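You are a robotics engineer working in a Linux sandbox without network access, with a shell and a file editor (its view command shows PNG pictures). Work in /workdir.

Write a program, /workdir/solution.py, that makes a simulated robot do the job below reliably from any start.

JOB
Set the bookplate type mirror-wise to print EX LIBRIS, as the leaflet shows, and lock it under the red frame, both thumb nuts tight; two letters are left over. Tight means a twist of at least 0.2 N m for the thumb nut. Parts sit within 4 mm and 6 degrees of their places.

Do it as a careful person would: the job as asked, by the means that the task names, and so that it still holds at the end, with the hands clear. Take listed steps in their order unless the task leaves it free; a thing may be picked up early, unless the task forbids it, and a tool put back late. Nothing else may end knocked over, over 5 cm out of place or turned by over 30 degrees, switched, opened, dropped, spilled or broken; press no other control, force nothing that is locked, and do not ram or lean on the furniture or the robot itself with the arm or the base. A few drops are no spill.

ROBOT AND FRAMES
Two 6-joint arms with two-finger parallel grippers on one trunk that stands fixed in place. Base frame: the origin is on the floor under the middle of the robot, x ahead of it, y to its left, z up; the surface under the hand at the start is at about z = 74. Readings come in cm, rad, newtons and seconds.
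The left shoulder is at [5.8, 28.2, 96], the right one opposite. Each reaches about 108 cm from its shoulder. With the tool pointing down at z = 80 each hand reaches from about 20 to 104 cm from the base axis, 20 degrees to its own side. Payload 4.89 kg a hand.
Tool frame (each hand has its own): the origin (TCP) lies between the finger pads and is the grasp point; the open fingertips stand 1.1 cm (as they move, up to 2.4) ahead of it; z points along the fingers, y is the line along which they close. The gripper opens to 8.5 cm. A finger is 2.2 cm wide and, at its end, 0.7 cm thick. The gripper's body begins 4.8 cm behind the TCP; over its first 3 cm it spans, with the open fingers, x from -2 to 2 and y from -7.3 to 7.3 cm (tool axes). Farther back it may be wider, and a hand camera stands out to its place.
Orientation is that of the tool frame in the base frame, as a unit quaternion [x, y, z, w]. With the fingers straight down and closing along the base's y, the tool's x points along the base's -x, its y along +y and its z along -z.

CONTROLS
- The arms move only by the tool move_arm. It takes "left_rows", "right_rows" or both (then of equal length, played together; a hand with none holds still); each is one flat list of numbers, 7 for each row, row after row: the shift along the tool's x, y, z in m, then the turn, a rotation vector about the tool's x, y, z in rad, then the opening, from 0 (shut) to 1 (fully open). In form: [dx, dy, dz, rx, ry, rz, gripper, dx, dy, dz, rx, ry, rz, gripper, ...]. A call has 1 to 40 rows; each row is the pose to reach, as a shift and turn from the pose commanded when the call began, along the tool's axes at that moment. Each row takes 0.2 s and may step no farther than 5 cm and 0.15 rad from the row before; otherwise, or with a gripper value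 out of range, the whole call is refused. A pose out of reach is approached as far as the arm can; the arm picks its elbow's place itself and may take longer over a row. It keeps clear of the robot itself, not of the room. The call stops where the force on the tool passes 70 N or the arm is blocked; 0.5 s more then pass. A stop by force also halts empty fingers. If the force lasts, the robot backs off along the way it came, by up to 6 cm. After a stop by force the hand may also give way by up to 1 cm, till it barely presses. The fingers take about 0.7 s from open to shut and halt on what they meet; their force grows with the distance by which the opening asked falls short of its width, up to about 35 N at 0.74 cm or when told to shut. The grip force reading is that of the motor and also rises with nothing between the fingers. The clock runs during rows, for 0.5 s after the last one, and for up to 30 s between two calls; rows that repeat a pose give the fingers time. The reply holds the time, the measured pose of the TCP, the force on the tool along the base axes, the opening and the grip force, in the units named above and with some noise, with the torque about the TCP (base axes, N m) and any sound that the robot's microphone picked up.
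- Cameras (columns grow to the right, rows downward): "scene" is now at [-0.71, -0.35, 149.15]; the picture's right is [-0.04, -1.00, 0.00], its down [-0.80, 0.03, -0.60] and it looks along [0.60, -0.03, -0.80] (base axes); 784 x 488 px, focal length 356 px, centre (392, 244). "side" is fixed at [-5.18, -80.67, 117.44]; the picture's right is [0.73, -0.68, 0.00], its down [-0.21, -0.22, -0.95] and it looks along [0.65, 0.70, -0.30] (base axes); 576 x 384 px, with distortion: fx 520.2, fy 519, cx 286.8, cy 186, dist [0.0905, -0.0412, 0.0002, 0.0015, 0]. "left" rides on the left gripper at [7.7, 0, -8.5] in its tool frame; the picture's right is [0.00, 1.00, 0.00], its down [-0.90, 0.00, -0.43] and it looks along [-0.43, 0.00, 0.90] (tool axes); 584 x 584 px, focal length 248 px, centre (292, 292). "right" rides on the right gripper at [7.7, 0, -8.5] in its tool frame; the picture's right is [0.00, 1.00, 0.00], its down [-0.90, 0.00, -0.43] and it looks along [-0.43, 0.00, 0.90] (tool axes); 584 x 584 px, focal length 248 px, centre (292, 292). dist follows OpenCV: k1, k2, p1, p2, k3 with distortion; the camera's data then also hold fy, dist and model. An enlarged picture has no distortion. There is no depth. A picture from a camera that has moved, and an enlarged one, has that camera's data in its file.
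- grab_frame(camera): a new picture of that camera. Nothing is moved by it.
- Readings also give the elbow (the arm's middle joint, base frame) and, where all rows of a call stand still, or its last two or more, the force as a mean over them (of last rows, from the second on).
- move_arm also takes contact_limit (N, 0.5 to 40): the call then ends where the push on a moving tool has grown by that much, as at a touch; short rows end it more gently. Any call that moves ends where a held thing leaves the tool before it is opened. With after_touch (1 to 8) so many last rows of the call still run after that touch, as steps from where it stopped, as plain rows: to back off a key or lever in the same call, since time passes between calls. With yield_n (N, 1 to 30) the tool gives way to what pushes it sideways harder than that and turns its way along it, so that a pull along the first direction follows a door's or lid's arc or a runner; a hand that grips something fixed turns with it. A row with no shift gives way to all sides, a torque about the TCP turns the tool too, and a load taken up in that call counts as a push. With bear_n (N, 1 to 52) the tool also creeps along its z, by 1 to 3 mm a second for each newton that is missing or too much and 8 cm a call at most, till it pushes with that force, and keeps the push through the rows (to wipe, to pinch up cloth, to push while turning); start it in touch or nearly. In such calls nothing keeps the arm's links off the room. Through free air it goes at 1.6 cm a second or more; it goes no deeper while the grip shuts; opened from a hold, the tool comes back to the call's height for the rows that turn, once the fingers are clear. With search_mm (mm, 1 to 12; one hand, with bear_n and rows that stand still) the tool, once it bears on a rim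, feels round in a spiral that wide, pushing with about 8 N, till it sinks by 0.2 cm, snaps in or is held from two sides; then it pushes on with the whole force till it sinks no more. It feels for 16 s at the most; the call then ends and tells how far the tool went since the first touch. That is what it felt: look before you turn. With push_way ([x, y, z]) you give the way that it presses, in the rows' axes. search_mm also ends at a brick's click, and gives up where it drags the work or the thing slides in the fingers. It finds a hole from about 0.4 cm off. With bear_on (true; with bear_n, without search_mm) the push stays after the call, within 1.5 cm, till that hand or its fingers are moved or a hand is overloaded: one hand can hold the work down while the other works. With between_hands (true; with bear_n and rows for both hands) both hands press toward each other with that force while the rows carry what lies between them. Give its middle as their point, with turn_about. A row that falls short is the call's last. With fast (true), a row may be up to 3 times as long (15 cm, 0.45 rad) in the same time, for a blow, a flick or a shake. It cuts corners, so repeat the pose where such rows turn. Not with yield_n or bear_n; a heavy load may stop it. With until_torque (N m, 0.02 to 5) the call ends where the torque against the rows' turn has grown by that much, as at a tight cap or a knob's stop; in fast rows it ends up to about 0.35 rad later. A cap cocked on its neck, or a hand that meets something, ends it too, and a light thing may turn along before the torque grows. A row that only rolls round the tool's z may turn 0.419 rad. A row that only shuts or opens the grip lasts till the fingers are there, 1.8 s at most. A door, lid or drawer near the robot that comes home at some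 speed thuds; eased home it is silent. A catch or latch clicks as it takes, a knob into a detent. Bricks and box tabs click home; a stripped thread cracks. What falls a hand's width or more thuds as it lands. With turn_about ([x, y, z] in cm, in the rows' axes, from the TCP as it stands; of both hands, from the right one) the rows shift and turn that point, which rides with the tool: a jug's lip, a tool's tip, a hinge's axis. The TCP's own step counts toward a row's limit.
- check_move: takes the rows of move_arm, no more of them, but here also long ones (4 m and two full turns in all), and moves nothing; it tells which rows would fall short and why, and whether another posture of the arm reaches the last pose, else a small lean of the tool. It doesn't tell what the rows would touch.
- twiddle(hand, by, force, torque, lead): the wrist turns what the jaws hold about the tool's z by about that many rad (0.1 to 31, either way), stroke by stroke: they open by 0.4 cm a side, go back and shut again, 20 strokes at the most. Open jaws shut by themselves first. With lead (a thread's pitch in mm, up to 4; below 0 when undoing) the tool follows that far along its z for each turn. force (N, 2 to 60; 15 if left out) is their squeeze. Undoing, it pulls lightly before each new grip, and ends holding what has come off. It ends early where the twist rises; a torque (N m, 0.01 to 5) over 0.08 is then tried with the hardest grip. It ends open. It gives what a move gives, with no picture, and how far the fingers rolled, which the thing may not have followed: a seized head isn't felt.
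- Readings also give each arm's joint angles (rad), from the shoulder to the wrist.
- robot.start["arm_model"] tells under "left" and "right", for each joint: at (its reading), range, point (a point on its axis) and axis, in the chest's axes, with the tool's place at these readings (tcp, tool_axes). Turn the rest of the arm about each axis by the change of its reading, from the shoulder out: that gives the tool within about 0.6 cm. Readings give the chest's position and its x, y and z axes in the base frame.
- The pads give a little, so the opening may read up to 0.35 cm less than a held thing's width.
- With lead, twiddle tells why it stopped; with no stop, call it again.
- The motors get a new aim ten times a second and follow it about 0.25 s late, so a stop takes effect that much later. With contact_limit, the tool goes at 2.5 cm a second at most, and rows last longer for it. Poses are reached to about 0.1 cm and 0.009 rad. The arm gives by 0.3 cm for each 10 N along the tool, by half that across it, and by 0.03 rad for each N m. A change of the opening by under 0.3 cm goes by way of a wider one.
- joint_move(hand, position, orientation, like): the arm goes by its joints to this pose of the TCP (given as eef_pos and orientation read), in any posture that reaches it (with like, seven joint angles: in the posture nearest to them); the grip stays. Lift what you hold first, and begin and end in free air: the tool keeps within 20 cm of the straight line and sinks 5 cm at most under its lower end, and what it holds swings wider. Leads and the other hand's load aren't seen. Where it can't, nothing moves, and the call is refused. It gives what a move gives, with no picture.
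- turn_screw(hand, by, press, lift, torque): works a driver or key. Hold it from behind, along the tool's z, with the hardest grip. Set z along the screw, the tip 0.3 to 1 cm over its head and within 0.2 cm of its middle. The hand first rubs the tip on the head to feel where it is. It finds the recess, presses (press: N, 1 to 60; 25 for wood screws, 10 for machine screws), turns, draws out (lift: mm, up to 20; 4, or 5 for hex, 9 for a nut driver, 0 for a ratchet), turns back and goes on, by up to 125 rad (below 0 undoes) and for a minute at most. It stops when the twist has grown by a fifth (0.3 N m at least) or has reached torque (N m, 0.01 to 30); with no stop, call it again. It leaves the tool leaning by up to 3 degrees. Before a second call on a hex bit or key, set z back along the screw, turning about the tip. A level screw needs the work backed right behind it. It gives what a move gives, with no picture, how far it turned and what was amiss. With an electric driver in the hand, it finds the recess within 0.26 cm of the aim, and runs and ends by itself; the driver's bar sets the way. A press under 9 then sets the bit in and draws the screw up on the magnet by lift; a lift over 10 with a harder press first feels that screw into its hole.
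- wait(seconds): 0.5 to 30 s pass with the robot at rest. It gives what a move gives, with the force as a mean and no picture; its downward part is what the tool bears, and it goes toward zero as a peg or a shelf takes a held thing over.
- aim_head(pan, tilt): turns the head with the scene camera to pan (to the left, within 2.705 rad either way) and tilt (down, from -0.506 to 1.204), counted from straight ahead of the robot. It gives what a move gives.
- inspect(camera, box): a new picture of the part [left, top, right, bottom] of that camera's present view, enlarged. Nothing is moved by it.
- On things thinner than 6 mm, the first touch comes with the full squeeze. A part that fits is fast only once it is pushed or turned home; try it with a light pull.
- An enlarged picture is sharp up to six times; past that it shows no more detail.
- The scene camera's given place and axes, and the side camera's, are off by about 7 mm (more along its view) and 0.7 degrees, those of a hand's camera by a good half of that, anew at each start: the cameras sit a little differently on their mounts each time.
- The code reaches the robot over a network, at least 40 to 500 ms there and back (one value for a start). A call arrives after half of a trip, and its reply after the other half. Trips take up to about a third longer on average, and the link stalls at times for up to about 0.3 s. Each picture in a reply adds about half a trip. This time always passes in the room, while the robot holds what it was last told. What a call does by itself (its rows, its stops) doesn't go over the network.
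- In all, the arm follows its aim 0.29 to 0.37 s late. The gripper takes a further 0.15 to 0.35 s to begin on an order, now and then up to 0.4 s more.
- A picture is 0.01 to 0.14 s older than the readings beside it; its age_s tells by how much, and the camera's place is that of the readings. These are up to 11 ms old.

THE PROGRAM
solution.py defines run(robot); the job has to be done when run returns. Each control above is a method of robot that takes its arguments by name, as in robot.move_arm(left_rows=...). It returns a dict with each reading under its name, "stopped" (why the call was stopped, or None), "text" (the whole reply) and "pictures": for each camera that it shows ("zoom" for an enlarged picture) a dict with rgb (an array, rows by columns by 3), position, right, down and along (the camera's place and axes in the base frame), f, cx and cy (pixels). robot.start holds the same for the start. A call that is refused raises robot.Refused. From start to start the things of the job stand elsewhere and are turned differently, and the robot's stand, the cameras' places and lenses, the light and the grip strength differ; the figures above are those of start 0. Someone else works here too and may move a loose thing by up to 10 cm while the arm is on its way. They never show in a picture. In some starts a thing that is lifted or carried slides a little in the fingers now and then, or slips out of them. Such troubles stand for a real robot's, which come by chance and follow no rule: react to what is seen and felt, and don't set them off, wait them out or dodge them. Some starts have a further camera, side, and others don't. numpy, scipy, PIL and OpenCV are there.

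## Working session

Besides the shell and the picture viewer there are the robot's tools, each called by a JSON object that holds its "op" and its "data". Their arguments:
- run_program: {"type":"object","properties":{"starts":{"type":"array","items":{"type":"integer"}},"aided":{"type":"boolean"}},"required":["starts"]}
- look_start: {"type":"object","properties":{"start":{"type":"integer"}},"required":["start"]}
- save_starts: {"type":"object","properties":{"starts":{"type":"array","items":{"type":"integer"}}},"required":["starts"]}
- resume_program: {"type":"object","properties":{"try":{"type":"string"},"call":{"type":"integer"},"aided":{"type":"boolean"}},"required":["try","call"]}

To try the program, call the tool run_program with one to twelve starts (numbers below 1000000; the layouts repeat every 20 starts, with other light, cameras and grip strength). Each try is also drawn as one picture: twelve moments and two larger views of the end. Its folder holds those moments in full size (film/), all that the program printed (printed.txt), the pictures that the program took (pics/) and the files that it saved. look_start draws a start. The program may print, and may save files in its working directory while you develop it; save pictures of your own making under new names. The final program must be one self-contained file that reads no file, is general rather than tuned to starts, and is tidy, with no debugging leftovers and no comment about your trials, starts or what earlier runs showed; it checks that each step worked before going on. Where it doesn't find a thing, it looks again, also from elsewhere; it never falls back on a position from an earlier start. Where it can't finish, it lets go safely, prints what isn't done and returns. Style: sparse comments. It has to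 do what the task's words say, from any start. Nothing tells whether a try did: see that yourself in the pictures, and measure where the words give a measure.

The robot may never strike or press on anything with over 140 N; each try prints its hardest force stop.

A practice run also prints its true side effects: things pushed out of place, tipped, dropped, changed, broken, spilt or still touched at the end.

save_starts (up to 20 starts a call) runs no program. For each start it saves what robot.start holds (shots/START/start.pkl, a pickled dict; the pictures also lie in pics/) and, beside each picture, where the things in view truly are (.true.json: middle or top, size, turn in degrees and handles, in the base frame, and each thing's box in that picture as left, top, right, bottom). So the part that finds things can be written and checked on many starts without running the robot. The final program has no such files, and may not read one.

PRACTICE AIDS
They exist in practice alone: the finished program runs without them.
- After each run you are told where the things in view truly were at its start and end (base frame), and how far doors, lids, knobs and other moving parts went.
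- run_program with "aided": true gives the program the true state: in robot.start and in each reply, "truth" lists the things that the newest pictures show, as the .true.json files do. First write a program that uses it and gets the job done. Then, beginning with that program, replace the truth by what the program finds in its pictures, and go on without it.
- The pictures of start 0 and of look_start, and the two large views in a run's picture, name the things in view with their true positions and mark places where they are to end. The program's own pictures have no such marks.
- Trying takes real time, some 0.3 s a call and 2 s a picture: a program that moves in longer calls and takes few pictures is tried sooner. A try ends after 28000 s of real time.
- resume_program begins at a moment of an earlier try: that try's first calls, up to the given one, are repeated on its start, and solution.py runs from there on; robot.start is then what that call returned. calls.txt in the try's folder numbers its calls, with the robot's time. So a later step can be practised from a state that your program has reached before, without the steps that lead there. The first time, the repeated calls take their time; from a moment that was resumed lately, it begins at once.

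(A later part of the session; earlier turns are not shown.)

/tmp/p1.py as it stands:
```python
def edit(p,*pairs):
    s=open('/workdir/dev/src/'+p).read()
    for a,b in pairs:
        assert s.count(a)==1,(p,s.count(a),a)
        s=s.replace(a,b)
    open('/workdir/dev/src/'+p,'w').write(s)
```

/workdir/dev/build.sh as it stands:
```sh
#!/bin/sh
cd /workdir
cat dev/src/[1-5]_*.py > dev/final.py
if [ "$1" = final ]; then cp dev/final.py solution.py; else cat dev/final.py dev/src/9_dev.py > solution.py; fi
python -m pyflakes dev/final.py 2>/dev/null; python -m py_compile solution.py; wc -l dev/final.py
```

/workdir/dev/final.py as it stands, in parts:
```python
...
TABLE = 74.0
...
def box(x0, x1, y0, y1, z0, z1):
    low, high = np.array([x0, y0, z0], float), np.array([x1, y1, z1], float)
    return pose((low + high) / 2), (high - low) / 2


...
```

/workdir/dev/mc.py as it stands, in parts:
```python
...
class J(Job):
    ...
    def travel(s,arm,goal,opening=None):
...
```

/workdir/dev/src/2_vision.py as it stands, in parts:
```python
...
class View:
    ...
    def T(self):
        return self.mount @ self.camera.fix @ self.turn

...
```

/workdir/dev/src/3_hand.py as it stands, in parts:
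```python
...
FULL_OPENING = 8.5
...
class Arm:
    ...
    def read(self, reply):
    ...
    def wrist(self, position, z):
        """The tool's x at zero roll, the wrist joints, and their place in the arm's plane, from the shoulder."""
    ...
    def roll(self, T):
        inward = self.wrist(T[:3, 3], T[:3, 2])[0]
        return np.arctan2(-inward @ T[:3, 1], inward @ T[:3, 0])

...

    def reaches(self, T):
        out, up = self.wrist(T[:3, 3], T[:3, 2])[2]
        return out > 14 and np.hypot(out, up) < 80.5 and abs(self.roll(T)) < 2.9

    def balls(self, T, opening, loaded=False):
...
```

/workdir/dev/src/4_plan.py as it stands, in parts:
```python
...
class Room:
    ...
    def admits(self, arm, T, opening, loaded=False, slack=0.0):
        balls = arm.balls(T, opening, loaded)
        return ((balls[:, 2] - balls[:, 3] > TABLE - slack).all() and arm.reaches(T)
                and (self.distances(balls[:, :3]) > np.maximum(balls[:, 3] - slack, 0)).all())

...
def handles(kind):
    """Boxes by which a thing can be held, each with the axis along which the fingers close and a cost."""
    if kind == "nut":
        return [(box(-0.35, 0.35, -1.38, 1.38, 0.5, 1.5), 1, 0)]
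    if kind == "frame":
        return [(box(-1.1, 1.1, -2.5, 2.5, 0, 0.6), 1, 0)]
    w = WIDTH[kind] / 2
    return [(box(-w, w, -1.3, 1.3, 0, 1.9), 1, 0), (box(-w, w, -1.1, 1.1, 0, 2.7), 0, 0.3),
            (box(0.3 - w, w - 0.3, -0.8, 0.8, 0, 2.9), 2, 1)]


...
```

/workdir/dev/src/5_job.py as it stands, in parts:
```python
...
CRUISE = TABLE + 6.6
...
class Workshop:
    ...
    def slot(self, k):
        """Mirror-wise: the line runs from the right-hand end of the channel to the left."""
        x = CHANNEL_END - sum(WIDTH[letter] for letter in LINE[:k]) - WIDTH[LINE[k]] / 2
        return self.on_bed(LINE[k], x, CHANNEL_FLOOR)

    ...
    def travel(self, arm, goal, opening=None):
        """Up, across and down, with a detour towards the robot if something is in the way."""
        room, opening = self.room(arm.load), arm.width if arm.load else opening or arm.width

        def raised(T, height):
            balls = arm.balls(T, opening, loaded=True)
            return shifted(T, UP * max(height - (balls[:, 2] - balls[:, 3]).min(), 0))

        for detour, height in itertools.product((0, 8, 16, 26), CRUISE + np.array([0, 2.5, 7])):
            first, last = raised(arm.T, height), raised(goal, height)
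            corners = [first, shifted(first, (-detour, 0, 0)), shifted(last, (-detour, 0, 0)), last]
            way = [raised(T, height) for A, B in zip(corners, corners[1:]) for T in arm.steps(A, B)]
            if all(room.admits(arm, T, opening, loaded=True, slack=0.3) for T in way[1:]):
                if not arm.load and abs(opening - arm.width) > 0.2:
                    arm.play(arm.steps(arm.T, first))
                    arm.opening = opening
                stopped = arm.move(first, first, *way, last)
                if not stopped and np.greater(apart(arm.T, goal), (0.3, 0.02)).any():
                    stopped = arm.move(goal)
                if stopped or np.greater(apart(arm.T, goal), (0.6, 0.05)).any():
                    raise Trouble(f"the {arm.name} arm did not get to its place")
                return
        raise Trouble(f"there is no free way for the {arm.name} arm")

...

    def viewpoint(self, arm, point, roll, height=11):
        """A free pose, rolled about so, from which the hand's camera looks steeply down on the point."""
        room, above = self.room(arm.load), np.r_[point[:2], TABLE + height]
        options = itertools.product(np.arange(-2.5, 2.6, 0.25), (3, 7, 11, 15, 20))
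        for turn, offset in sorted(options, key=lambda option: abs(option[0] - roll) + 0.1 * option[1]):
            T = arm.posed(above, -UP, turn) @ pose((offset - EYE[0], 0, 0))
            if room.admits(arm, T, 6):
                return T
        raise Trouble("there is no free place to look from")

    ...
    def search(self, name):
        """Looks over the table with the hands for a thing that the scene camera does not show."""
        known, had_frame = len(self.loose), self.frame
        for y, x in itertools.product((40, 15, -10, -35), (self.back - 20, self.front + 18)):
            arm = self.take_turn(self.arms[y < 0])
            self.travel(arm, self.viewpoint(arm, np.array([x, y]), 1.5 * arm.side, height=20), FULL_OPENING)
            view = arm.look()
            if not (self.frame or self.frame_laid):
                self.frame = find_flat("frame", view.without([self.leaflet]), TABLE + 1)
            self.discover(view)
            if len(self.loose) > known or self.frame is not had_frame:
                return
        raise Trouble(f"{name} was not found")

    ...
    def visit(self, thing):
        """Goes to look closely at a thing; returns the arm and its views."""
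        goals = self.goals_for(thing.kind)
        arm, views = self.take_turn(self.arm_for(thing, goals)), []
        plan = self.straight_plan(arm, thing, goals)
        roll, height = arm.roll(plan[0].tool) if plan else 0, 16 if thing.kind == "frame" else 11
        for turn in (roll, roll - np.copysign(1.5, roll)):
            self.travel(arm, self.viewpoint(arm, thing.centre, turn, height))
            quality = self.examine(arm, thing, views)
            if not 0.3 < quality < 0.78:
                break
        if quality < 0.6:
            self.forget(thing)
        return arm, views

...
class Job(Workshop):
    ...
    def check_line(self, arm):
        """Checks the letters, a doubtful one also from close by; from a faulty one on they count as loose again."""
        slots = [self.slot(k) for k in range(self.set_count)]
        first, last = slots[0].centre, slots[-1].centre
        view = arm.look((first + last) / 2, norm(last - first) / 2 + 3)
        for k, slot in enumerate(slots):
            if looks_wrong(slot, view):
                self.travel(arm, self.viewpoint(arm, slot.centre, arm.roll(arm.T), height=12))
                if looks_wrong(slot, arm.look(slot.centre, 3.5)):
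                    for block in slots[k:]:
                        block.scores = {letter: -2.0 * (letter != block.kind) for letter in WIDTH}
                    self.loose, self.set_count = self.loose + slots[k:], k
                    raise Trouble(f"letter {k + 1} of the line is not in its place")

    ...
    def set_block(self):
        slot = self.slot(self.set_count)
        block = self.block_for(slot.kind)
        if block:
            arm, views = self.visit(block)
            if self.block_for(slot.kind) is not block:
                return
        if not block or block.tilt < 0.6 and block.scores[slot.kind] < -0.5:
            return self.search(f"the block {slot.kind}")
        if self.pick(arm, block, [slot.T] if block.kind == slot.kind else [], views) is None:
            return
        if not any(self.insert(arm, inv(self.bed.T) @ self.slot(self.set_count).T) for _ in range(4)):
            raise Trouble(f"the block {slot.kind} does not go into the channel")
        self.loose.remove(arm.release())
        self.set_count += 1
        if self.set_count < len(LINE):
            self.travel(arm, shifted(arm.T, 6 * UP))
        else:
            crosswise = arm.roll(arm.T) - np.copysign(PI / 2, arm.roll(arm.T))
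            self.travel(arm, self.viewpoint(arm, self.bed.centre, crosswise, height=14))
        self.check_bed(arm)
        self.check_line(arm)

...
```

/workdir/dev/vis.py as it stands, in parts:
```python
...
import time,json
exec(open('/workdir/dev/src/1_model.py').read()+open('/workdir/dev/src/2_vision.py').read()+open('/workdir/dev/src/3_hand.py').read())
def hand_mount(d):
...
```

```bash
cd /workdir; export OMP_NUM_THREADS=1 OPENBLAS_NUM_THREADS=1
cat > /tmp/e.py <<'E'
exec(open('/tmp/p1.py').read())
edit('3_hand.py',('''    def reaches(self, T):
        out, up = self.wrist(T[:3, 3], T[:3, 2])[2]
        return out > 14 and np.hypot(out, up) < 80.5 and abs(self.roll(T)) < 2.9
''','''    def reaches(self, T, slack):
        out, up = self.wrist(T[:3, 3], T[:3, 2])[2]
        return out > 15 - 3 * slack and np.hypot(out, up) < 80.3 + 3 * slack and abs(self.roll(T)) < 2.9 + slack / 6
'''))
edit('4_plan.py',("arm.reaches(T)","arm.reaches(T, slack)"),
("        return [(box(-0.35, 0.35, -1.38, 1.38, 0.5, 1.5), 1, 0)]","        return [(box(-0.35, 0.35, -1.38, 1.38, 0.5, 1.5), 1, 0), (box(-0.6, 0.6, -0.6, 0.6, 0, 1.5), 2, 1)]"))
edit('5_job.py',
('"""Up, across and down, with a detour towards the robot if something is in the way."""','"""Up, across and down, with a detour if something is in the way."""'),
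("itertools.product((0, 8, 16, 26), CRUISE","itertools.product((0, 8, -8, 16, -16, 26), CRUISE"),
('''    def viewpoint(self, arm, point, roll, height=11):
        """A free pose, rolled about so, from which the hand's camera looks steeply down on the point."""
        room, above = self.room(arm.load), np.r_[point[:2], TABLE + height]
''','''    def hover(self, arm, point, roll, height=11, opening=None):
        """Goes to a free pose, rolled about so, from which the hand's camera looks steeply down on the point."""
        room, above, opening = self.room(), np.r_[point[:2], TABLE + height], opening or min(arm.width, 6)
'''),
('''            if room.admits(arm, T, 6):
                return T
''','''            if room.admits(arm, T, opening):
                return self.travel(arm, T, opening)
'''),
("self.travel(arm, self.viewpoint(arm, np.array([x, y]), 1.5 * arm.side, height=20), FULL_OPENING)","self.hover(arm, np.array([x, y]), 1.5 * arm.side, height=20, opening=FULL_OPENING)"),
("self.travel(arm, self.viewpoint(arm, thing.centre, turn, height))","self.hover(arm, thing.centre, turn, height)"),
("self.travel(arm, self.viewpoint(arm, slot.centre, arm.roll(arm.T), height=12))","self.hover(arm, slot.centre, arm.roll(arm.T), height=12)"),
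("self.travel(arm, self.viewpoint(arm, self.bed.centre, crosswise, height=14))","self.hover(arm, self.bed.centre, crosswise, height=14)"),
)
E
python /tmp/e.py; dev/build.sh
(timeout 560 python dev/mc.py 1030 250 > /tmp/mc1.txt 2>&1 & MODE=near timeout 560 python dev/mc.py 2060 250 > /tmp/mc2.txt 2>&1; wait); wc -l /tmp/mc?.txt; grep -hv " ok " /tmp/mc?.txt; cat /tmp/mc?.txt | awk '{print gsub(/,/,",")}' | sort | uniq -c; cat /tmp/mc?.txt | awk '{print $NF+0}' | sort -n | tail -5
```

```text
1567 dev/final.py
  198 /tmp/mc1.txt
  147 /tmp/mc2.txt
  345 total
2096 nut [44.06 -7.31] lev0.0 tilt90 FAIL there is no way to grip a part [] 42s
    199 0
    139 1
      6 2
      1 3
12
13
19
27
42
```

```bash
cd /workdir; export OMP_NUM_THREADS=1 OPENBLAS_NUM_THREADS=1 LIE=0.4; (for s in 100 104; do timeout 280 python dev/fake.py $s; done > /tmp/f1.txt 2>&1 & for s in 106 110; do timeout 280 python dev/fake.py $s; done > /tmp/f2.txt 2>&1; wait); cat /tmp/f1.txt /tmp/f2.txt; grep check_line /tmp/fake/100/dev.txt
```

```text
seed 100
The forme is set and locked.
t 892.1999999999995 real 83
seed 104
The forme is set and locked.
t 930.7999999999998 real 87
seed 106
The forme is set and locked.
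t 1013.0000000000001 real 101
seed 110
The forme is set and locked.
t 1007.4000000000002 real 98
 105   check_line #58 E-0.06-0.00-0|0.86
 135   check_line #77 E-0.03-0.00-0|0.85 X+0.02-0.00+0|0.95
 204   check_line #116 E+0.01+0.00+0|0.88 X+0.06-0.00+0|0.94 *+0.01-0.00+0|0.95
 231   check_line #134 E-0.01-0.00-0|0.88 X+0.04+0.00+0|0.94 *-0.01+0.00+0|0.95 L-0.01+0.01-0|0.95
 265   check_line #155 E+0.00-0.00-0|0.91 X+0.06-0.00+0|0.95 *+0.00-0.00+0|0.95 L-0.01+0.00+0|0.94 I-0.01-0.00-0|0.93
 296   check_line #174 X+0.05+0.01+0|0.95 *+0.00+0.00+0|0.95 L-0.01+0.02+0|0.94 I-0.01+0.01-0|0.95 B-0.01+0.01-0|0.91
 324   check_line #193 *-0.01-0.00+0|0.95 L-0.01+0.00+0|0.96 I-0.02-0.00-0|0.93 B-0.02+0.00+0|0.91 R-0.03-0.01-0|0.95
 411   check_line #245 L-0.01+0.00+1|0.93 I-0.01+0.00+0|0.96 B-0.00+0.00+0|0.94 R-0.02-0.01-0|0.93 I-0.02+0.01-0|0.93
 442   check_line #264 E-0.02-0.01-0|0.90 X+0.04-0.01-0|0.95 *+0.00-0.01+1|0.95 L-0.03-0.01+0|0.95 I-0.04-0.01+0|0.95 B-0.03-0.01+0|0.93 R-0.04-0.01+0|0.93 I-0.04-0.01-0|0.95 S-0.04-0.01+0|0.91
```

{"op": "run_program", "data": {"starts": [63,66,69,70,71,73,74,75,76,41,52,44], "aided": true}}

```text
start 63: the program ran to its end; ended at 1306 s after 450 calls; force stops 0; side effects: none; picture: runs/010_start63/film.png
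truly, at the start (base frame, cm): type bed middle [53.9, -5.1, 76.6], turned -90.0 degrees; letter e block middle [53.0, 16.9, 75.4], turned -18.0 degrees; letter x block middle [80.1, 31.8, 75.4], turned -19.0 degrees; star block middle [48.2, 11.8, 75.4], turned 5.0 degrees; letter l block middle [53.1, 39.3, 74.8], turned -180.0 degrees; letter i block middle [63.1, 8.5, 75.4], turned 54.0 degrees; letter b block middle [70.3, 8.1, 75.4], turned 64.0 degrees; letter r block middle [60.2, 10.7, 75.0], turned 36.0 degrees; letter i block middle [73.0, 30.4, 75.4], turned -128.0 degrees; letter s block middle [54.0, 10.2, 75.4], turned 103.0 degrees; locking frame middle [66.6, -31.9, 76.3], turned -87.0 degrees; thumb nut middle [51.2, -43.8, 74.7], turned 95.0 degrees; thumb nut middle [62.8, -5.0, 74.7], turned 2.0 degrees; letter f block middle [58.0, 29.3, 76.2], turned -90.0 degrees; type board middle [61.5, 27.0, 74.5], turned -90.0 degrees; letter p block middle [65.0, 31.6, 76.2], turned -90.0 degrees
truly, at the end (base frame, cm): type bed middle [53.8, -5.1, 76.6], turned -90.0 degrees; letter e block middle [53.8, -11.8, 76.8], turned -90.0 degrees; letter x block middle [53.8, -9.9, 76.8], turned -90.0 degrees; star block middle [53.8, -8.1, 76.8], turned -90.0 degrees; letter l block middle [53.8, -6.6, 76.8], turned -90.0 degrees; letter i block middle [53.8, -5.2, 76.8], turned -90.0 degrees; letter b block middle [53.8, -3.6, 76.8], turned -90.0 degrees; letter r block middle [53.8, -1.7, 76.8], turned -90.0 degrees; letter i block middle [53.8, 0.0, 76.8], turned 90.0 degrees; letter s block middle [53.8, 1.5, 76.8], turned 90.0 degrees; locking frame middle [53.8, -5.1, 77.6], turned 91.0 degrees; thumb nut middle [53.8, 4.8, 78.7], turned 115.0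 degrees; thumb nut middle [53.9, -15.0, 78.7], turned -50.0 degrees
The forme is set and locked.
t 1306.2 real 1747

start 66: the program ran to its end; ended at 884 s after 504 calls; force stops 0; side effects: none; picture: runs/010_start66/film.png
truly, at the start (base frame, cm): type bed middle [59.6, -8.7, 76.6], turned 153.0 degrees; letter e block middle [58.1, 18.6, 75.4], turned -179.0 degrees; letter x block middle [77.0, 11.1, 75.0], turned 19.0 degrees; star block middle [64.2, 36.1, 75.4], turned -45.0 degrees; letter l block middle [77.3, 31.4, 75.4], turned 86.0 degrees; letter i block middle [67.3, 29.6, 76.2], turned -17.0 degrees; letter b block middle [58.0, 24.4, 75.4], turned 106.0 degrees; letter r block middle [69.2, 37.9, 75.4], turned 14.0 degrees; letter i block middle [56.9, 4.4, 75.4], turned 91.0 degrees; letter s block middle [60.0, -24.6, 75.4], turned 162.0 degrees; locking frame middle [70.9, -41.4, 76.3], turned -96.0 degrees; thumb nut middle [53.3, -41.9, 74.7], turned -119.0 degrees; thumb nut middle [57.2, -33.2, 74.7], turned -142.0 degrees; letter f block middle [63.7, 19.3, 76.2], turned -88.0 degrees; letter p block middle [70.6, 21.9, 76.2], turned -88.0 degrees; type board middle [67.3, 17.1, 74.5], turned -88.0 degrees
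truly, at the end (base frame, cm): type bed middle [59.6, -8.7, 76.6], turned 153.0 degrees; letter e block middle [65.6, -11.7, 76.8], turned -27.0 degrees; letter x block middle [63.9, -10.9, 76.8], turned -27.0 degrees; star block middle [62.3, -10.0, 76.8], turned -27.0 degrees; letter l block middle [60.9, -9.3, 76.8], turned -27.0 degrees; letter i block middle [55.1, -6.4, 76.8], turned -27.0 degrees; letter b block middle [58.3, -8.0, 76.8], turned -27.0 degrees; letter r block middle [56.5, -7.2, 76.8], turned -27.0 degrees; letter i block middle [59.7, -8.7, 76.8], turned 153.0 degrees; letter s block middle [53.7, -5.7, 76.8], turned 153.0 degrees; locking frame middle [56.5, -14.2, 74.3], turned -27.0 degrees; thumb nut middle [53.3, -41.9, 74.7], turned -119.0 degrees; thumb nut middle [57.2, -33.2, 74.7], turned -142.0 degrees
Looking again: a part slipped out of the fingers
Looking again: there is no way to grip a part
Looking again: there is no way to grip a part
Looking again: there is no way to grip a part
Looking again: there is no way to grip a part
Looking again: there is no way to grip a part
Looking again: there is no way to grip a part
Looking again: there is no way to grip a part
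Looking again: there is no way to grip a part
Looking again: there is no way to grip a part
Looking again: there is no way to grip a part
Looking again: there is no way to grip a part
Looking again: there is no way to grip a part
Not done: the frame is not on; 2 thumb nut(s) not tight
t 883.6 real 1322

start 69: the program ran to its end; ended at 1220 s after 506 calls; force stops 0; side effects: none; picture: runs/010_start69/film.png
truly, at the start (base frame, cm): type bed middle [59.5, -12.0, 76.6], turned -126.0 degrees; letter e block middle [52.3, 4.8, 75.4], turned 38.0 degrees; letter x block middle [62.8, 3.4, 75.4], turned -163.0 degrees; star block middle [75.0, 27.9, 76.3], turned -133.0 degrees; letter l block middle [75.4, 37.9, 75.4], turned -135.0 degrees; letter i block middle [82.5, 34.6, 75.4], turned 0.0 degrees; letter b block middle [61.6, 19.4, 75.4], turned -72.0 degrees; letter r block middle [59.7, 31.9, 75.4], turned -134.0 degrees; letter i block middle [82.2, 25.4, 75.4], turned -91.0 degrees; letter s block middle [79.0, -8.9, 75.4], turned -57.0 degrees; locking frame middle [73.1, -40.4, 76.3], turned -82.0 degrees; thumb nut middle [73.0, -15.0, 74.7], turned -27.0 degrees; thumb nut middle [47.9, -29.7, 74.7], turned 170.0 degrees; frame rest middle [70.2, -40.9, 75.0], turned -82.0 degrees; letter f block middle [68.0, 19.3, 76.2], turned -90.0 degrees; letter p block middle [75.0, 21.6, 76.2], turned -90.0 degrees
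truly, at the end (base frame, cm): type bed middle [59.5, -11.9, 76.6], turned -126.0 degrees; letter e block middle [55.5, -17.4, 76.8], turned -126.0 degrees; letter x block middle [56.7, -15.8, 76.8], turned 54.0 degrees; star block middle [57.7, -14.4, 76.8], turned 54.0 degrees; letter l block middle [58.6, -13.1, 76.8], turned -126.0 degrees; letter i block middle [62.4, -7.9, 76.8], turned 54.0 degrees; letter b block middle [60.4, -10.8, 76.8], turned -126.0 degrees; letter r block middle [61.5, -9.2, 76.8], turned -126.0 degrees; letter i block middle [59.5, -12.0, 76.8], turned -126.0 degrees; letter s block middle [63.3, -6.6, 76.8], turned 54.0 degrees; locking frame middle [59.4, -12.0, 77.6], turned 54.0 degrees; thumb nut middle [53.7, -19.9, 78.7], turned -40.0 degrees; thumb nut middle [65.3, -3.9, 78.7], turned 149.0 degrees
Looking again: a part is not where it was
The forme is set and locked.
t 1219.5 real 1764

start 70: the program ran to its end; ended at 1342 s after 490 calls; force stops 0; side effects: none; picture: runs/010_start70/film.png
truly, at the start (base frame, cm): type bed middle [61.9, -15.6, 76.6], turned -102.0 degrees; letter e block middle [42.2, -1.4, 75.4], turned -59.0 degrees; letter x block middle [43.8, 25.9, 75.4], turned -179.0 degrees; star block middle [73.2, 14.5, 75.4], turned -17.0 degrees; letter l block middle [75.5, 20.3, 75.4], turned 75.0 degrees; letter i block middle [82.4, 27.1, 75.4], turned 89.0 degrees; letter b block middle [42.6, 17.2, 75.4], turned 146.0 degrees; letter r block middle [45.6, 38.6, 75.4], turned -93.0 degrees; letter i block middle [49.1, 19.4, 75.4], turned 54.0 degrees; letter s block middle [49.3, -20.9, 75.4], turned 9.0 degrees; locking frame middle [65.9, -43.2, 76.3], turned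 -85.0 degrees; thumb nut middle [51.0, -33.4, 74.7], turned -35.0 degrees; thumb nut middle [43.8, -12.8, 74.7], turned -61.0 degrees; frame rest middle [62.9, -43.4, 75.0], turned -85.0 degrees; letter f block middle [58.0, 19.3, 76.2], turned -90.0 degrees; letter p block middle [65.0, 21.6, 76.2], turned -90.0 degrees
truly, at the end (base frame, cm): type bed middle [61.8, -15.6, 76.6], turned -102.0 degrees; letter e block middle [60.4, -22.1, 76.8], turned -102.0 degrees; letter x block middle [60.8, -20.3, 76.8], turned 78.0 degrees; star block middle [61.2, -18.5, 76.8], turned -102.0 degrees; letter l block middle [61.5, -17.0, 76.8], turned -102.0 degrees; letter i block middle [61.8, -15.6, 76.8], turned 78.0 degrees; letter b block middle [62.1, -14.1, 76.8], turned -102.0 degrees; letter r block middle [62.6, -12.2, 76.8], turned -102.0 degrees; letter i block middle [62.9, -10.6, 76.8], turned -102.0 degrees; letter s block middle [63.2, -9.1, 76.8], turned -102.0 degrees; locking frame middle [61.8, -15.5, 77.6], turned 78.0 degrees; thumb nut middle [64.0, -5.9, 78.7], turned -36.0 degrees; thumb nut middle [59.7, -25.2, 78.7], turned -99.0 degrees; frame rest middle [62.9, -43.4, 75.0], turned -85.0 degrees
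Looking again: a part slipped out of the fingers
Looking again: a part slipped out of the fingers
Looking again: the part in the fingers cannot be made out
Looking again: a part is not where it was
The forme is set and locked.
t 1341.6 real 1825

start 71: the program ran to its end; ended at 1326 s after 531 calls; force stops 0; side effects: none; picture: runs/010_start71/film.png
truly, at the start (base frame, cm): type bed middle [59.1, 8.0, 76.6], turned -103.0 degrees; letter e block middle [52.7, 60.2, 75.4], turned 117.0 degrees; letter x block middle [71.6, 42.4, 75.4], turned -172.0 degrees; star block middle [47.5, 17.7, 75.4], turned 105.0 degrees; letter l block middle [66.7, 52.7, 75.8], turned 35.0 degrees; letter i block middle [44.1, 34.7, 75.4], turned -64.0 degrees; letter b block middle [52.0, 30.4, 75.4], turned 23.0 degrees; letter r block middle [73.4, 33.8, 75.4], turned 159.0 degrees; letter i block middle [71.1, 48.4, 75.4], turned -129.0 degrees; letter s block middle [41.0, 25.9, 75.4], turned -62.0 degrees; locking frame middle [62.4, -25.1, 76.3], turned -95.0 degrees; thumb nut middle [49.2, 3.9, 74.7], turned 144.0 degrees; thumb nut middle [72.5, -24.2, 74.7], turned -170.0 degrees; letter p block middle [65.0, 41.6, 76.2], turned -90.0 degrees; letter f block middle [58.0, 39.3, 76.2], turned -90.0 degrees; type board middle [61.5, 37.0, 74.5], turned -90.0 degrees
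truly, at the end (base frame, cm): type bed middle [59.0, 8.0, 76.6], turned -104.0 degrees; letter e block middle [57.4, 1.5, 76.8], turned -104.0 degrees; letter x block middle [57.9, 3.4, 76.8], turned 76.0 degrees; star block middle [58.3, 5.1, 76.8], turned 76.0 degrees; letter l block middle [58.7, 6.6, 76.8], turned -104.0 degrees; letter i block middle [59.0, 8.0, 76.8], turned -104.0 degrees; letter b block middle [59.4, 9.5, 76.8], turned -104.0 degrees; letter r block middle [59.8, 11.4, 76.8], turned -104.0 degrees; letter i block middle [60.2, 12.9, 76.8], turned 76.0 degrees; letter s block middle [60.6, 14.4, 76.8], turned 76.0 degrees; locking frame middle [59.1, 8.1, 77.6], turned -103.0 degrees; thumb nut middle [56.7, -1.6, 78.7], turned 101.0 degrees; thumb nut middle [61.4, 17.7, 78.7], turned -137.0 degrees; letter f block middle [58.0, 39.3, 76.2], turned -90.0 degrees
Looking again: a part slipped out of the fingers
Looking again: a part has slid too far in the fingers
Looking again: a part has slid too far in the fingers
Looking again: a part has slid too far in the fingers
The forme is set and locked.
t 1325.7 real 1889

start 73: the program ran to its end; ended at 1307 s after 513 calls; force stops 0; side effects: none; picture: runs/010_start73/film.png
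truly, at the start (base frame, cm): type bed middle [60.9, 0.2, 76.6], turned 84.0 degrees; letter e block middle [69.1, 51.8, 75.4], turned 105.0 degrees; letter x block middle [57.6, 15.8, 75.4], turned -83.0 degrees; star block middle [48.7, 43.4, 75.4], turned 180.0 degrees; letter l block middle [62.7, 47.4, 75.4], turned 95.0 degrees; letter i block middle [80.3, 38.5, 75.4], turned 69.0 degrees; letter b block middle [59.1, 32.4, 75.3], turned 93.0 degrees; letter r block middle [79.6, 29.1, 75.4], turned -171.0 degrees; letter i block middle [58.2, 20.9, 75.4], turned -72.0 degrees; letter s block middle [68.9, 4.5, 75.4], turned 125.0 degrees; locking frame middle [66.5, -29.2, 76.3], turned -75.0 degrees; thumb nut middle [78.6, -24.3, 74.7], turned 52.0 degrees; thumb nut middle [71.4, -11.8, 74.7], turned 30.0 degrees; letter f block middle [65.0, 30.1, 76.2], turned -88.0 degrees; letter p block middle [71.9, 32.6, 76.2], turned -88.0 degrees; type board middle [68.5, 27.9, 74.5], turned -88.0 degrees
truly, at the end (base frame, cm): type bed middle [60.8, 0.2, 76.6], turned 84.0 degrees; letter e block middle [60.1, -6.5, 76.8], turned -96.0 degrees; letter x block middle [60.3, -4.6, 76.8], turned -96.0 degrees; star block middle [60.5, -2.8, 76.8], turned 84.0 degrees; letter l block middle [60.6, -1.2, 76.8], turned -96.0 degrees; letter i block middle [61.4, 5.3, 76.8], turned -96.0 degrees; letter b block middle [61.0, 1.7, 76.8], turned -96.0 degrees; letter r block middle [61.2, 3.6, 76.8], turned -96.0 degrees; letter i block middle [60.8, 0.2, 76.8], turned -96.0 degrees; letter s block middle [61.5, 6.8, 76.8], turned 84.0 degrees; locking frame middle [60.8, 0.2, 77.6], turned 84.0 degrees; thumb nut middle [61.9, 10.0, 78.7], turned 36.0 degrees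; thumb nut middle [59.7, -9.6, 78.7], turned -4.0 degrees
Looking again: the block X does not go into the channel
The forme is set and locked.
t 1307.3 real 1792

start 74: the program ran to its end; ended at 1148 s after 414 calls; force stops 0; side effects: none; picture: runs/010_start74/film.png
truly, at the start (base frame, cm): type bed middle [57.5, -3.0, 76.6], turned -90.0 degrees; letter e block middle [43.7, -0.6, 75.4], turned -179.0 degrees; letter x block middle [49.5, 4.3, 75.4], turned 147.0 degrees; star block middle [70.6, 26.1, 74.7], turned -23.0 degrees; letter l block middle [73.9, 25.5, 75.4], turned 112.0 degrees; letter i block middle [64.5, 8.5, 75.4], turned -103.0 degrees; letter b block middle [47.3, 21.7, 75.4], turned -45.0 degrees; letter r block middle [76.7, 38.2, 75.4], turned -132.0 degrees; letter i block middle [71.0, 38.5, 75.4], turned 29.0 degrees; letter s block middle [66.0, -3.1, 75.4], turned -30.0 degrees; locking frame middle [61.9, -30.4, 76.3], turned -91.0 degrees; thumb nut middle [65.4, -11.6, 74.7], turned -14.0 degrees; thumb nut middle [55.6, -41.6, 75.5], turned -20.0 degrees; letter f block middle [57.2, 30.1, 76.2], turned -88.0 degrees; letter p block middle [64.1, 32.6, 76.2], turned -88.0 degrees; type board middle [60.8, 27.9, 74.5], turned -88.0 degrees
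truly, at the end (base frame, cm): type bed middle [57.4, -3.0, 76.6], turned -90.0 degrees; letter e block middle [57.4, -9.7, 76.8], turned -90.0 degrees; letter x block middle [57.4, -7.8, 76.8], turned 90.0 degrees; star block middle [57.4, -6.0, 76.8], turned -90.0 degrees; letter l block middle [57.4, -4.5, 76.8], turned -90.0 degrees; letter i block middle [57.4, -3.1, 76.8], turned -90.0 degrees; letter b block middle [57.4, -1.5, 76.8], turned -90.0 degrees; letter r block middle [57.4, 0.4, 76.8], turned -90.0 degrees; letter i block middle [57.4, 2.0, 76.8], turned -90.0 degrees; letter s block middle [57.5, 3.5, 76.8], turned -90.0 degrees; locking frame middle [57.4, -3.0, 77.6], turned -90.0 degrees; thumb nut middle [57.4, -12.9, 78.7], turned -21.0 degrees; thumb nut middle [57.4, 6.9, 78.7], turned 5.0 degrees
The forme is set and locked.
t 1147.8 real 1595

start 75: the program ran to its end; ended at 1049 s after 400 calls; force stops 0; side effects: none; picture: runs/010_start75/film.png
truly, at the start (base frame, cm): type bed middle [53.9, -11.5, 76.6], turned -3.0 degrees; letter e block middle [49.1, 15.1, 75.4], turned 101.0 degrees; letter x block middle [63.5, 50.1, 75.4], turned -150.0 degrees; star block middle [68.4, 5.6, 75.4], turned -96.0 degrees; letter l block middle [48.5, 37.6, 75.4], turned -8.0 degrees; letter i block middle [71.0, 21.2, 75.4], turned -124.0 degrees; letter b block middle [52.5, 19.7, 75.4], turned -94.0 degrees; letter r block middle [48.7, 7.8, 75.4], turned -24.0 degrees; letter i block middle [46.7, 44.9, 75.4], turned 146.0 degrees; letter s block middle [72.3, 26.8, 75.4], turned -29.0 degrees; locking frame middle [62.7, -33.8, 76.3], turned -87.0 degrees; thumb nut middle [51.4, -2.5, 74.7], turned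 -82.0 degrees; thumb nut middle [41.3, -32.1, 74.7], turned -120.0 degrees; letter p block middle [65.0, 31.6, 76.2], turned -90.0 degrees; letter f block middle [58.0, 29.3, 76.2], turned -90.0 degrees; type board middle [61.5, 27.0, 74.5], turned -90.0 degrees
truly, at the end (base frame, cm): type bed middle [53.9, -11.5, 76.6], turned -3.0 degrees; letter e block middle [60.6, -11.8, 76.8], turned -3.0 degrees; letter x block middle [58.7, -11.8, 76.8], turned 177.0 degrees; star block middle [56.9, -11.7, 76.8], turned -3.0 degrees; letter l block middle [55.4, -11.6, 76.8], turned -3.0 degrees; letter i block middle [54.0, -11.6, 76.8], turned 177.0 degrees; letter b block middle [52.4, -11.5, 76.8], turned -3.0 degrees; letter r block middle [50.5, -11.4, 76.8], turned -3.0 degrees; letter i block middle [48.9, -11.3, 76.8], turned 177.0 degrees; letter s block middle [47.3, -11.3, 76.8], turned -3.0 degrees; locking frame middle [53.9, -11.6, 77.6], turned -2.0 degrees; thumb nut middle [63.8, -12.0, 78.7], turned -116.0 degrees; thumb nut middle [44.0, -11.1, 78.7], turned -113.0 degrees
The forme is set and locked.
t 1048.5 real 1557

start 76: the program ran to its end; ended at 606 s after 319 calls; force stops 0; side effects: none; picture: runs/010_start76/film.png
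truly, at the start (base frame, cm): type bed middle [49.2, -5.4, 76.6], turned 136.0 degrees; letter e block middle [77.9, 16.7, 75.4], turned -176.0 degrees; letter x block middle [68.1, -15.3, 75.4], turned -56.0 degrees; star block middle [65.7, 43.5, 75.4], turned 95.0 degrees; letter l block middle [63.6, 47.6, 75.4], turned -72.0 degrees; letter i block middle [73.9, 2.3, 75.4], turned -65.0 degrees; letter b block middle [78.0, 38.9, 75.4], turned 170.0 degrees; letter r block middle [43.0, 30.6, 75.4], turned 49.0 degrees; letter i block middle [57.0, 11.5, 75.4], turned -179.0 degrees; letter s block middle [79.1, 31.0, 75.4], turned -136.0 degrees; locking frame middle [71.3, -32.4, 76.3], turned -88.0 degrees; thumb nut middle [48.7, -31.4, 74.7], turned 116.0 degrees; thumb nut middle [51.7, -44.9, 74.7], turned 168.0 degrees; frame rest middle [68.3, -32.5, 75.0], turned -88.0 degrees; bookplate leaflet middle [88.3, -7.6, 87.3], turned -88.0 degrees; letter f block middle [63.0, 24.3, 76.2], turned -90.0 degrees
truly, at the end (base frame, cm): type bed middle [49.2, -5.4, 76.6], turned 136.0 degrees; letter e block middle [54.1, -10.1, 76.8], turned -44.0 degrees; letter x block middle [52.7, -8.7, 76.8], turned -44.0 degrees; star block middle [51.4, -7.5, 76.8], turned -44.0 degrees; letter l block middle [50.3, -6.4, 76.8], turned -44.0 degrees; letter i block middle [49.2, -5.5, 76.8], turned -44.0 degrees; letter b block middle [48.1, -4.4, 76.8], turned -44.0 degrees; letter r block middle [46.7, -3.1, 76.8], turned -44.0 degrees; letter i block middle [45.5, -2.0, 76.8], turned 136.0 degrees; letter s block middle [44.4, -0.9, 76.8], turned 136.0 degrees; locking frame middle [45.3, -9.5, 75.4], turned -44.0 degrees; thumb nut middle [48.7, -31.4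, 74.7], turned 116.0 degrees; thumb nut middle [51.7, -44.9, 74.7], turned 168.0 degrees
Looking again: the part in the fingers cannot be made out
Looking again: there is no room to put a part down
Looking again: there is no room to put a part down
Looking again: there is no room to put a part down
Looking again: there is no room to put a part down
Looking again: there is no room to put a part down
Looking again: there is no room to put a part down
Looking again: there is no room to put a part down
Looking again: there is no room to put a part down
Looking again: there is no room to put a part down
Looking again: there is no room to put a part down
Looking again: there is no room to put a part down
Looking again: there is no room to put a part down
Not done: the frame is not on; 2 thumb nut(s) not tight
t 605.7 real 848

start 41: the program ran to its end; ended at 1086 s after 431 calls; force stops 0; side effects: none; picture: runs/010_start41/film.png
truly, at the start (base frame, cm): type bed middle [72.4, -2.3, 76.6], turned -63.0 degrees; letter e block middle [80.9, 31.3, 75.4], turned -61.0 degrees; letter x block middle [61.1, -8.9, 75.4], turned 93.0 degrees; star block middle [79.9, 18.3, 75.4], turned -164.0 degrees; letter l block middle [63.8, 10.9, 74.8], turned -8.0 degrees; letter i block middle [86.4, 41.7, 75.4], turned -179.0 degrees; letter b block middle [52.2, 46.9, 75.4], turned 36.0 degrees; letter r block middle [77.7, 43.4, 75.0], turned 89.0 degrees; letter i block middle [50.4, 33.6, 75.4], turned -172.0 degrees; letter s block middle [84.1, 22.7, 75.4], turned 179.0 degrees; locking frame middle [76.2, -33.9, 76.3], turned -89.0 degrees; thumb nut middle [61.2, -26.0, 74.7], turned 126.0 degrees; thumb nut middle [51.2, -26.0, 74.7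], turned -96.0 degrees; letter f block middle [68.0, 29.3, 76.2], turned -90.0 degrees; letter p block middle [75.0, 31.6, 76.2], turned -90.0 degrees; type board middle [71.5, 27.0, 74.5], turned -90.0 degrees
truly, at the end (base frame, cm): type bed middle [72.3, -2.3, 76.6], turned -63.0 degrees; letter e block middle [75.3, -8.3, 76.8], turned -63.0 degrees; letter x block middle [74.5, -6.6, 76.8], turned 117.0 degrees; star block middle [73.7, -5.0, 76.8], turned 117.0 degrees; letter l block middle [73.0, -3.6, 76.8], turned -63.0 degrees; letter i block middle [70.0, 2.2, 76.8], turned 117.0 degrees; letter b block middle [71.7, -1.0, 76.8], turned -63.0 degrees; letter r block middle [70.8, 0.8, 76.8], turned -63.0 degrees; letter i block middle [72.4, -2.3, 76.8], turned 117.0 degrees; letter s block middle [69.3, 3.5, 76.8], turned 117.0 degrees; locking frame middle [72.3, -2.2, 77.6], turned -63.0 degrees; thumb nut middle [76.8, -11.2, 78.7], turned 112.0 degrees; thumb nut middle [67.9, 6.5, 78.7], turned -114.0 degrees
The forme is set and locked.
t 1085.7 real 1533

start 52: the program ran to its end; ended at 1473 s after 584 calls; force stops 0; side effects: none; picture: runs/010_start52/film.png
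truly, at the start (base frame, cm): type bed middle [58.3, -1.3, 76.6], turned 94.0 degrees; letter e block middle [70.2, 2.9, 75.4], turned -20.0 degrees; letter x block middle [62.7, 23.6, 75.0], turned 11.0 degrees; star block middle [61.6, 29.3, 75.4], turned 65.0 degrees; letter l block middle [83.5, 19.6, 75.4], turned -73.0 degrees; letter i block middle [56.6, 39.9, 75.4], turned -14.0 degrees; letter b block middle [65.8, 37.6, 75.8], turned -6.0 degrees; letter r block middle [68.3, 43.8, 75.4], turned 52.0 degrees; letter i block middle [84.2, 28.5, 75.4], turned -6.0 degrees; letter s block middle [74.0, 39.4, 75.3], turned -174.0 degrees; locking frame middle [73.5, -36.1, 76.3], turned -94.0 degrees; thumb nut middle [84.6, -39.7, 74.7], turned -34.0 degrees; thumb nut middle [54.3, -20.2, 74.7], turned -133.0 degrees; letter f block middle [68.0, 24.3, 76.2], turned -90.0 degrees; letter p block middle [75.0, 26.6, 76.2], turned -90.0 degrees; type board middle [71.5, 22.0, 74.5], turned -90.0 degrees
truly, at the end (base frame, cm): type bed middle [58.2, -1.3, 76.6], turned 94.0 degrees; letter e block middle [58.7, -8.0, 76.8], turned -86.0 degrees; letter x block middle [58.6, -6.1, 76.8], turned -86.0 degrees; star block middle [58.4, -4.3, 76.8], turned -86.0 degrees; letter l block middle [58.3, -2.7, 76.8], turned -86.0 degrees; letter i block middle [57.9, 3.7, 76.8], turned -86.0 degrees; letter b block middle [58.1, 0.2, 76.8], turned -86.0 degrees; letter r block middle [58.0, 2.1, 76.8], turned -86.0 degrees; letter i block middle [58.2, -1.3, 76.8], turned -86.0 degrees; letter s block middle [57.8, 5.3, 76.8], turned 94.0 degrees; locking frame middle [58.2, -1.2, 77.6], turned -86.0 degrees; thumb nut middle [57.6, 8.6, 78.7], turned -19.0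 degrees; thumb nut middle [58.9, -11.2, 78.7], turned -156.0 degrees
Looking again: a part slipped out of the fingers
The forme is set and locked.
t 1473.2 real 1980

start 44: the program ran to its end; ended at 1340 s after 502 calls; force stops 0; side effects: none; picture: runs/010_start44/film.png
truly, at the start (base frame, cm): type bed middle [62.4, -9.0, 76.6], turned -102.0 degrees; letter e block middle [70.7, 19.8, 75.4], turned -42.0 degrees; letter x block middle [75.3, 20.2, 75.4], turned -5.0 degrees; star block middle [36.4, 35.2, 75.4], turned -119.0 degrees; letter l block middle [54.1, 41.8, 75.4], turned 72.0 degrees; letter i block middle [73.6, 29.5, 75.4], turned 87.0 degrees; letter b block middle [47.0, 26.9, 75.4], turned 3.0 degrees; letter r block middle [51.8, 20.6, 75.4], turned 62.0 degrees; letter i block middle [53.0, 5.7, 75.4], turned 147.0 degrees; letter s block middle [41.2, 7.6, 75.4], turned -43.0 degrees; locking frame middle [64.5, -36.0, 76.3], turned -90.0 degrees; thumb nut middle [49.0, -14.6, 74.7], turned -6.0 degrees; thumb nut middle [52.7, -49.1, 75.3], turned -53.0 degrees; letter f block middle [58.0, 24.3, 76.2], turned -90.0 degrees; letter p block middle [65.0, 26.6, 76.2], turned -90.0 degrees; type board middle [61.5, 22.0, 74.5], turned -90.0 degrees
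truly, at the end (base frame, cm): type bed middle [62.3, -8.9, 76.6], turned -102.0 degrees; letter e block middle [60.9, -15.5, 76.8], turned -102.0 degrees; letter x block middle [61.3, -13.6, 76.8], turned -102.0 degrees; star block middle [61.6, -11.9, 76.8], turned 78.0 degrees; letter l block middle [61.9, -10.4, 76.8], turned -102.0 degrees; letter i block middle [63.3, -4.0, 76.8], turned 78.0 degrees; letter b block middle [62.6, -7.5, 76.8], turned -102.0 degrees; letter r block middle [63.0, -5.6, 76.8], turned -102.0 degrees; letter i block middle [62.2, -9.0, 76.8], turned 78.0 degrees; letter s block middle [63.7, -2.5, 76.8], turned -102.0 degrees; locking frame middle [62.3, -8.9, 77.6], turned 78.0 degrees; thumb nut middle [60.2, -18.6, 78.7], turned -34.0 degrees; thumb nut middle [64.3, 0.8, 78.7], turned -124.0 degrees
Looking again: a part slipped out of the fingers
The forme is set and locked.
t 1340.3 real 1822
```

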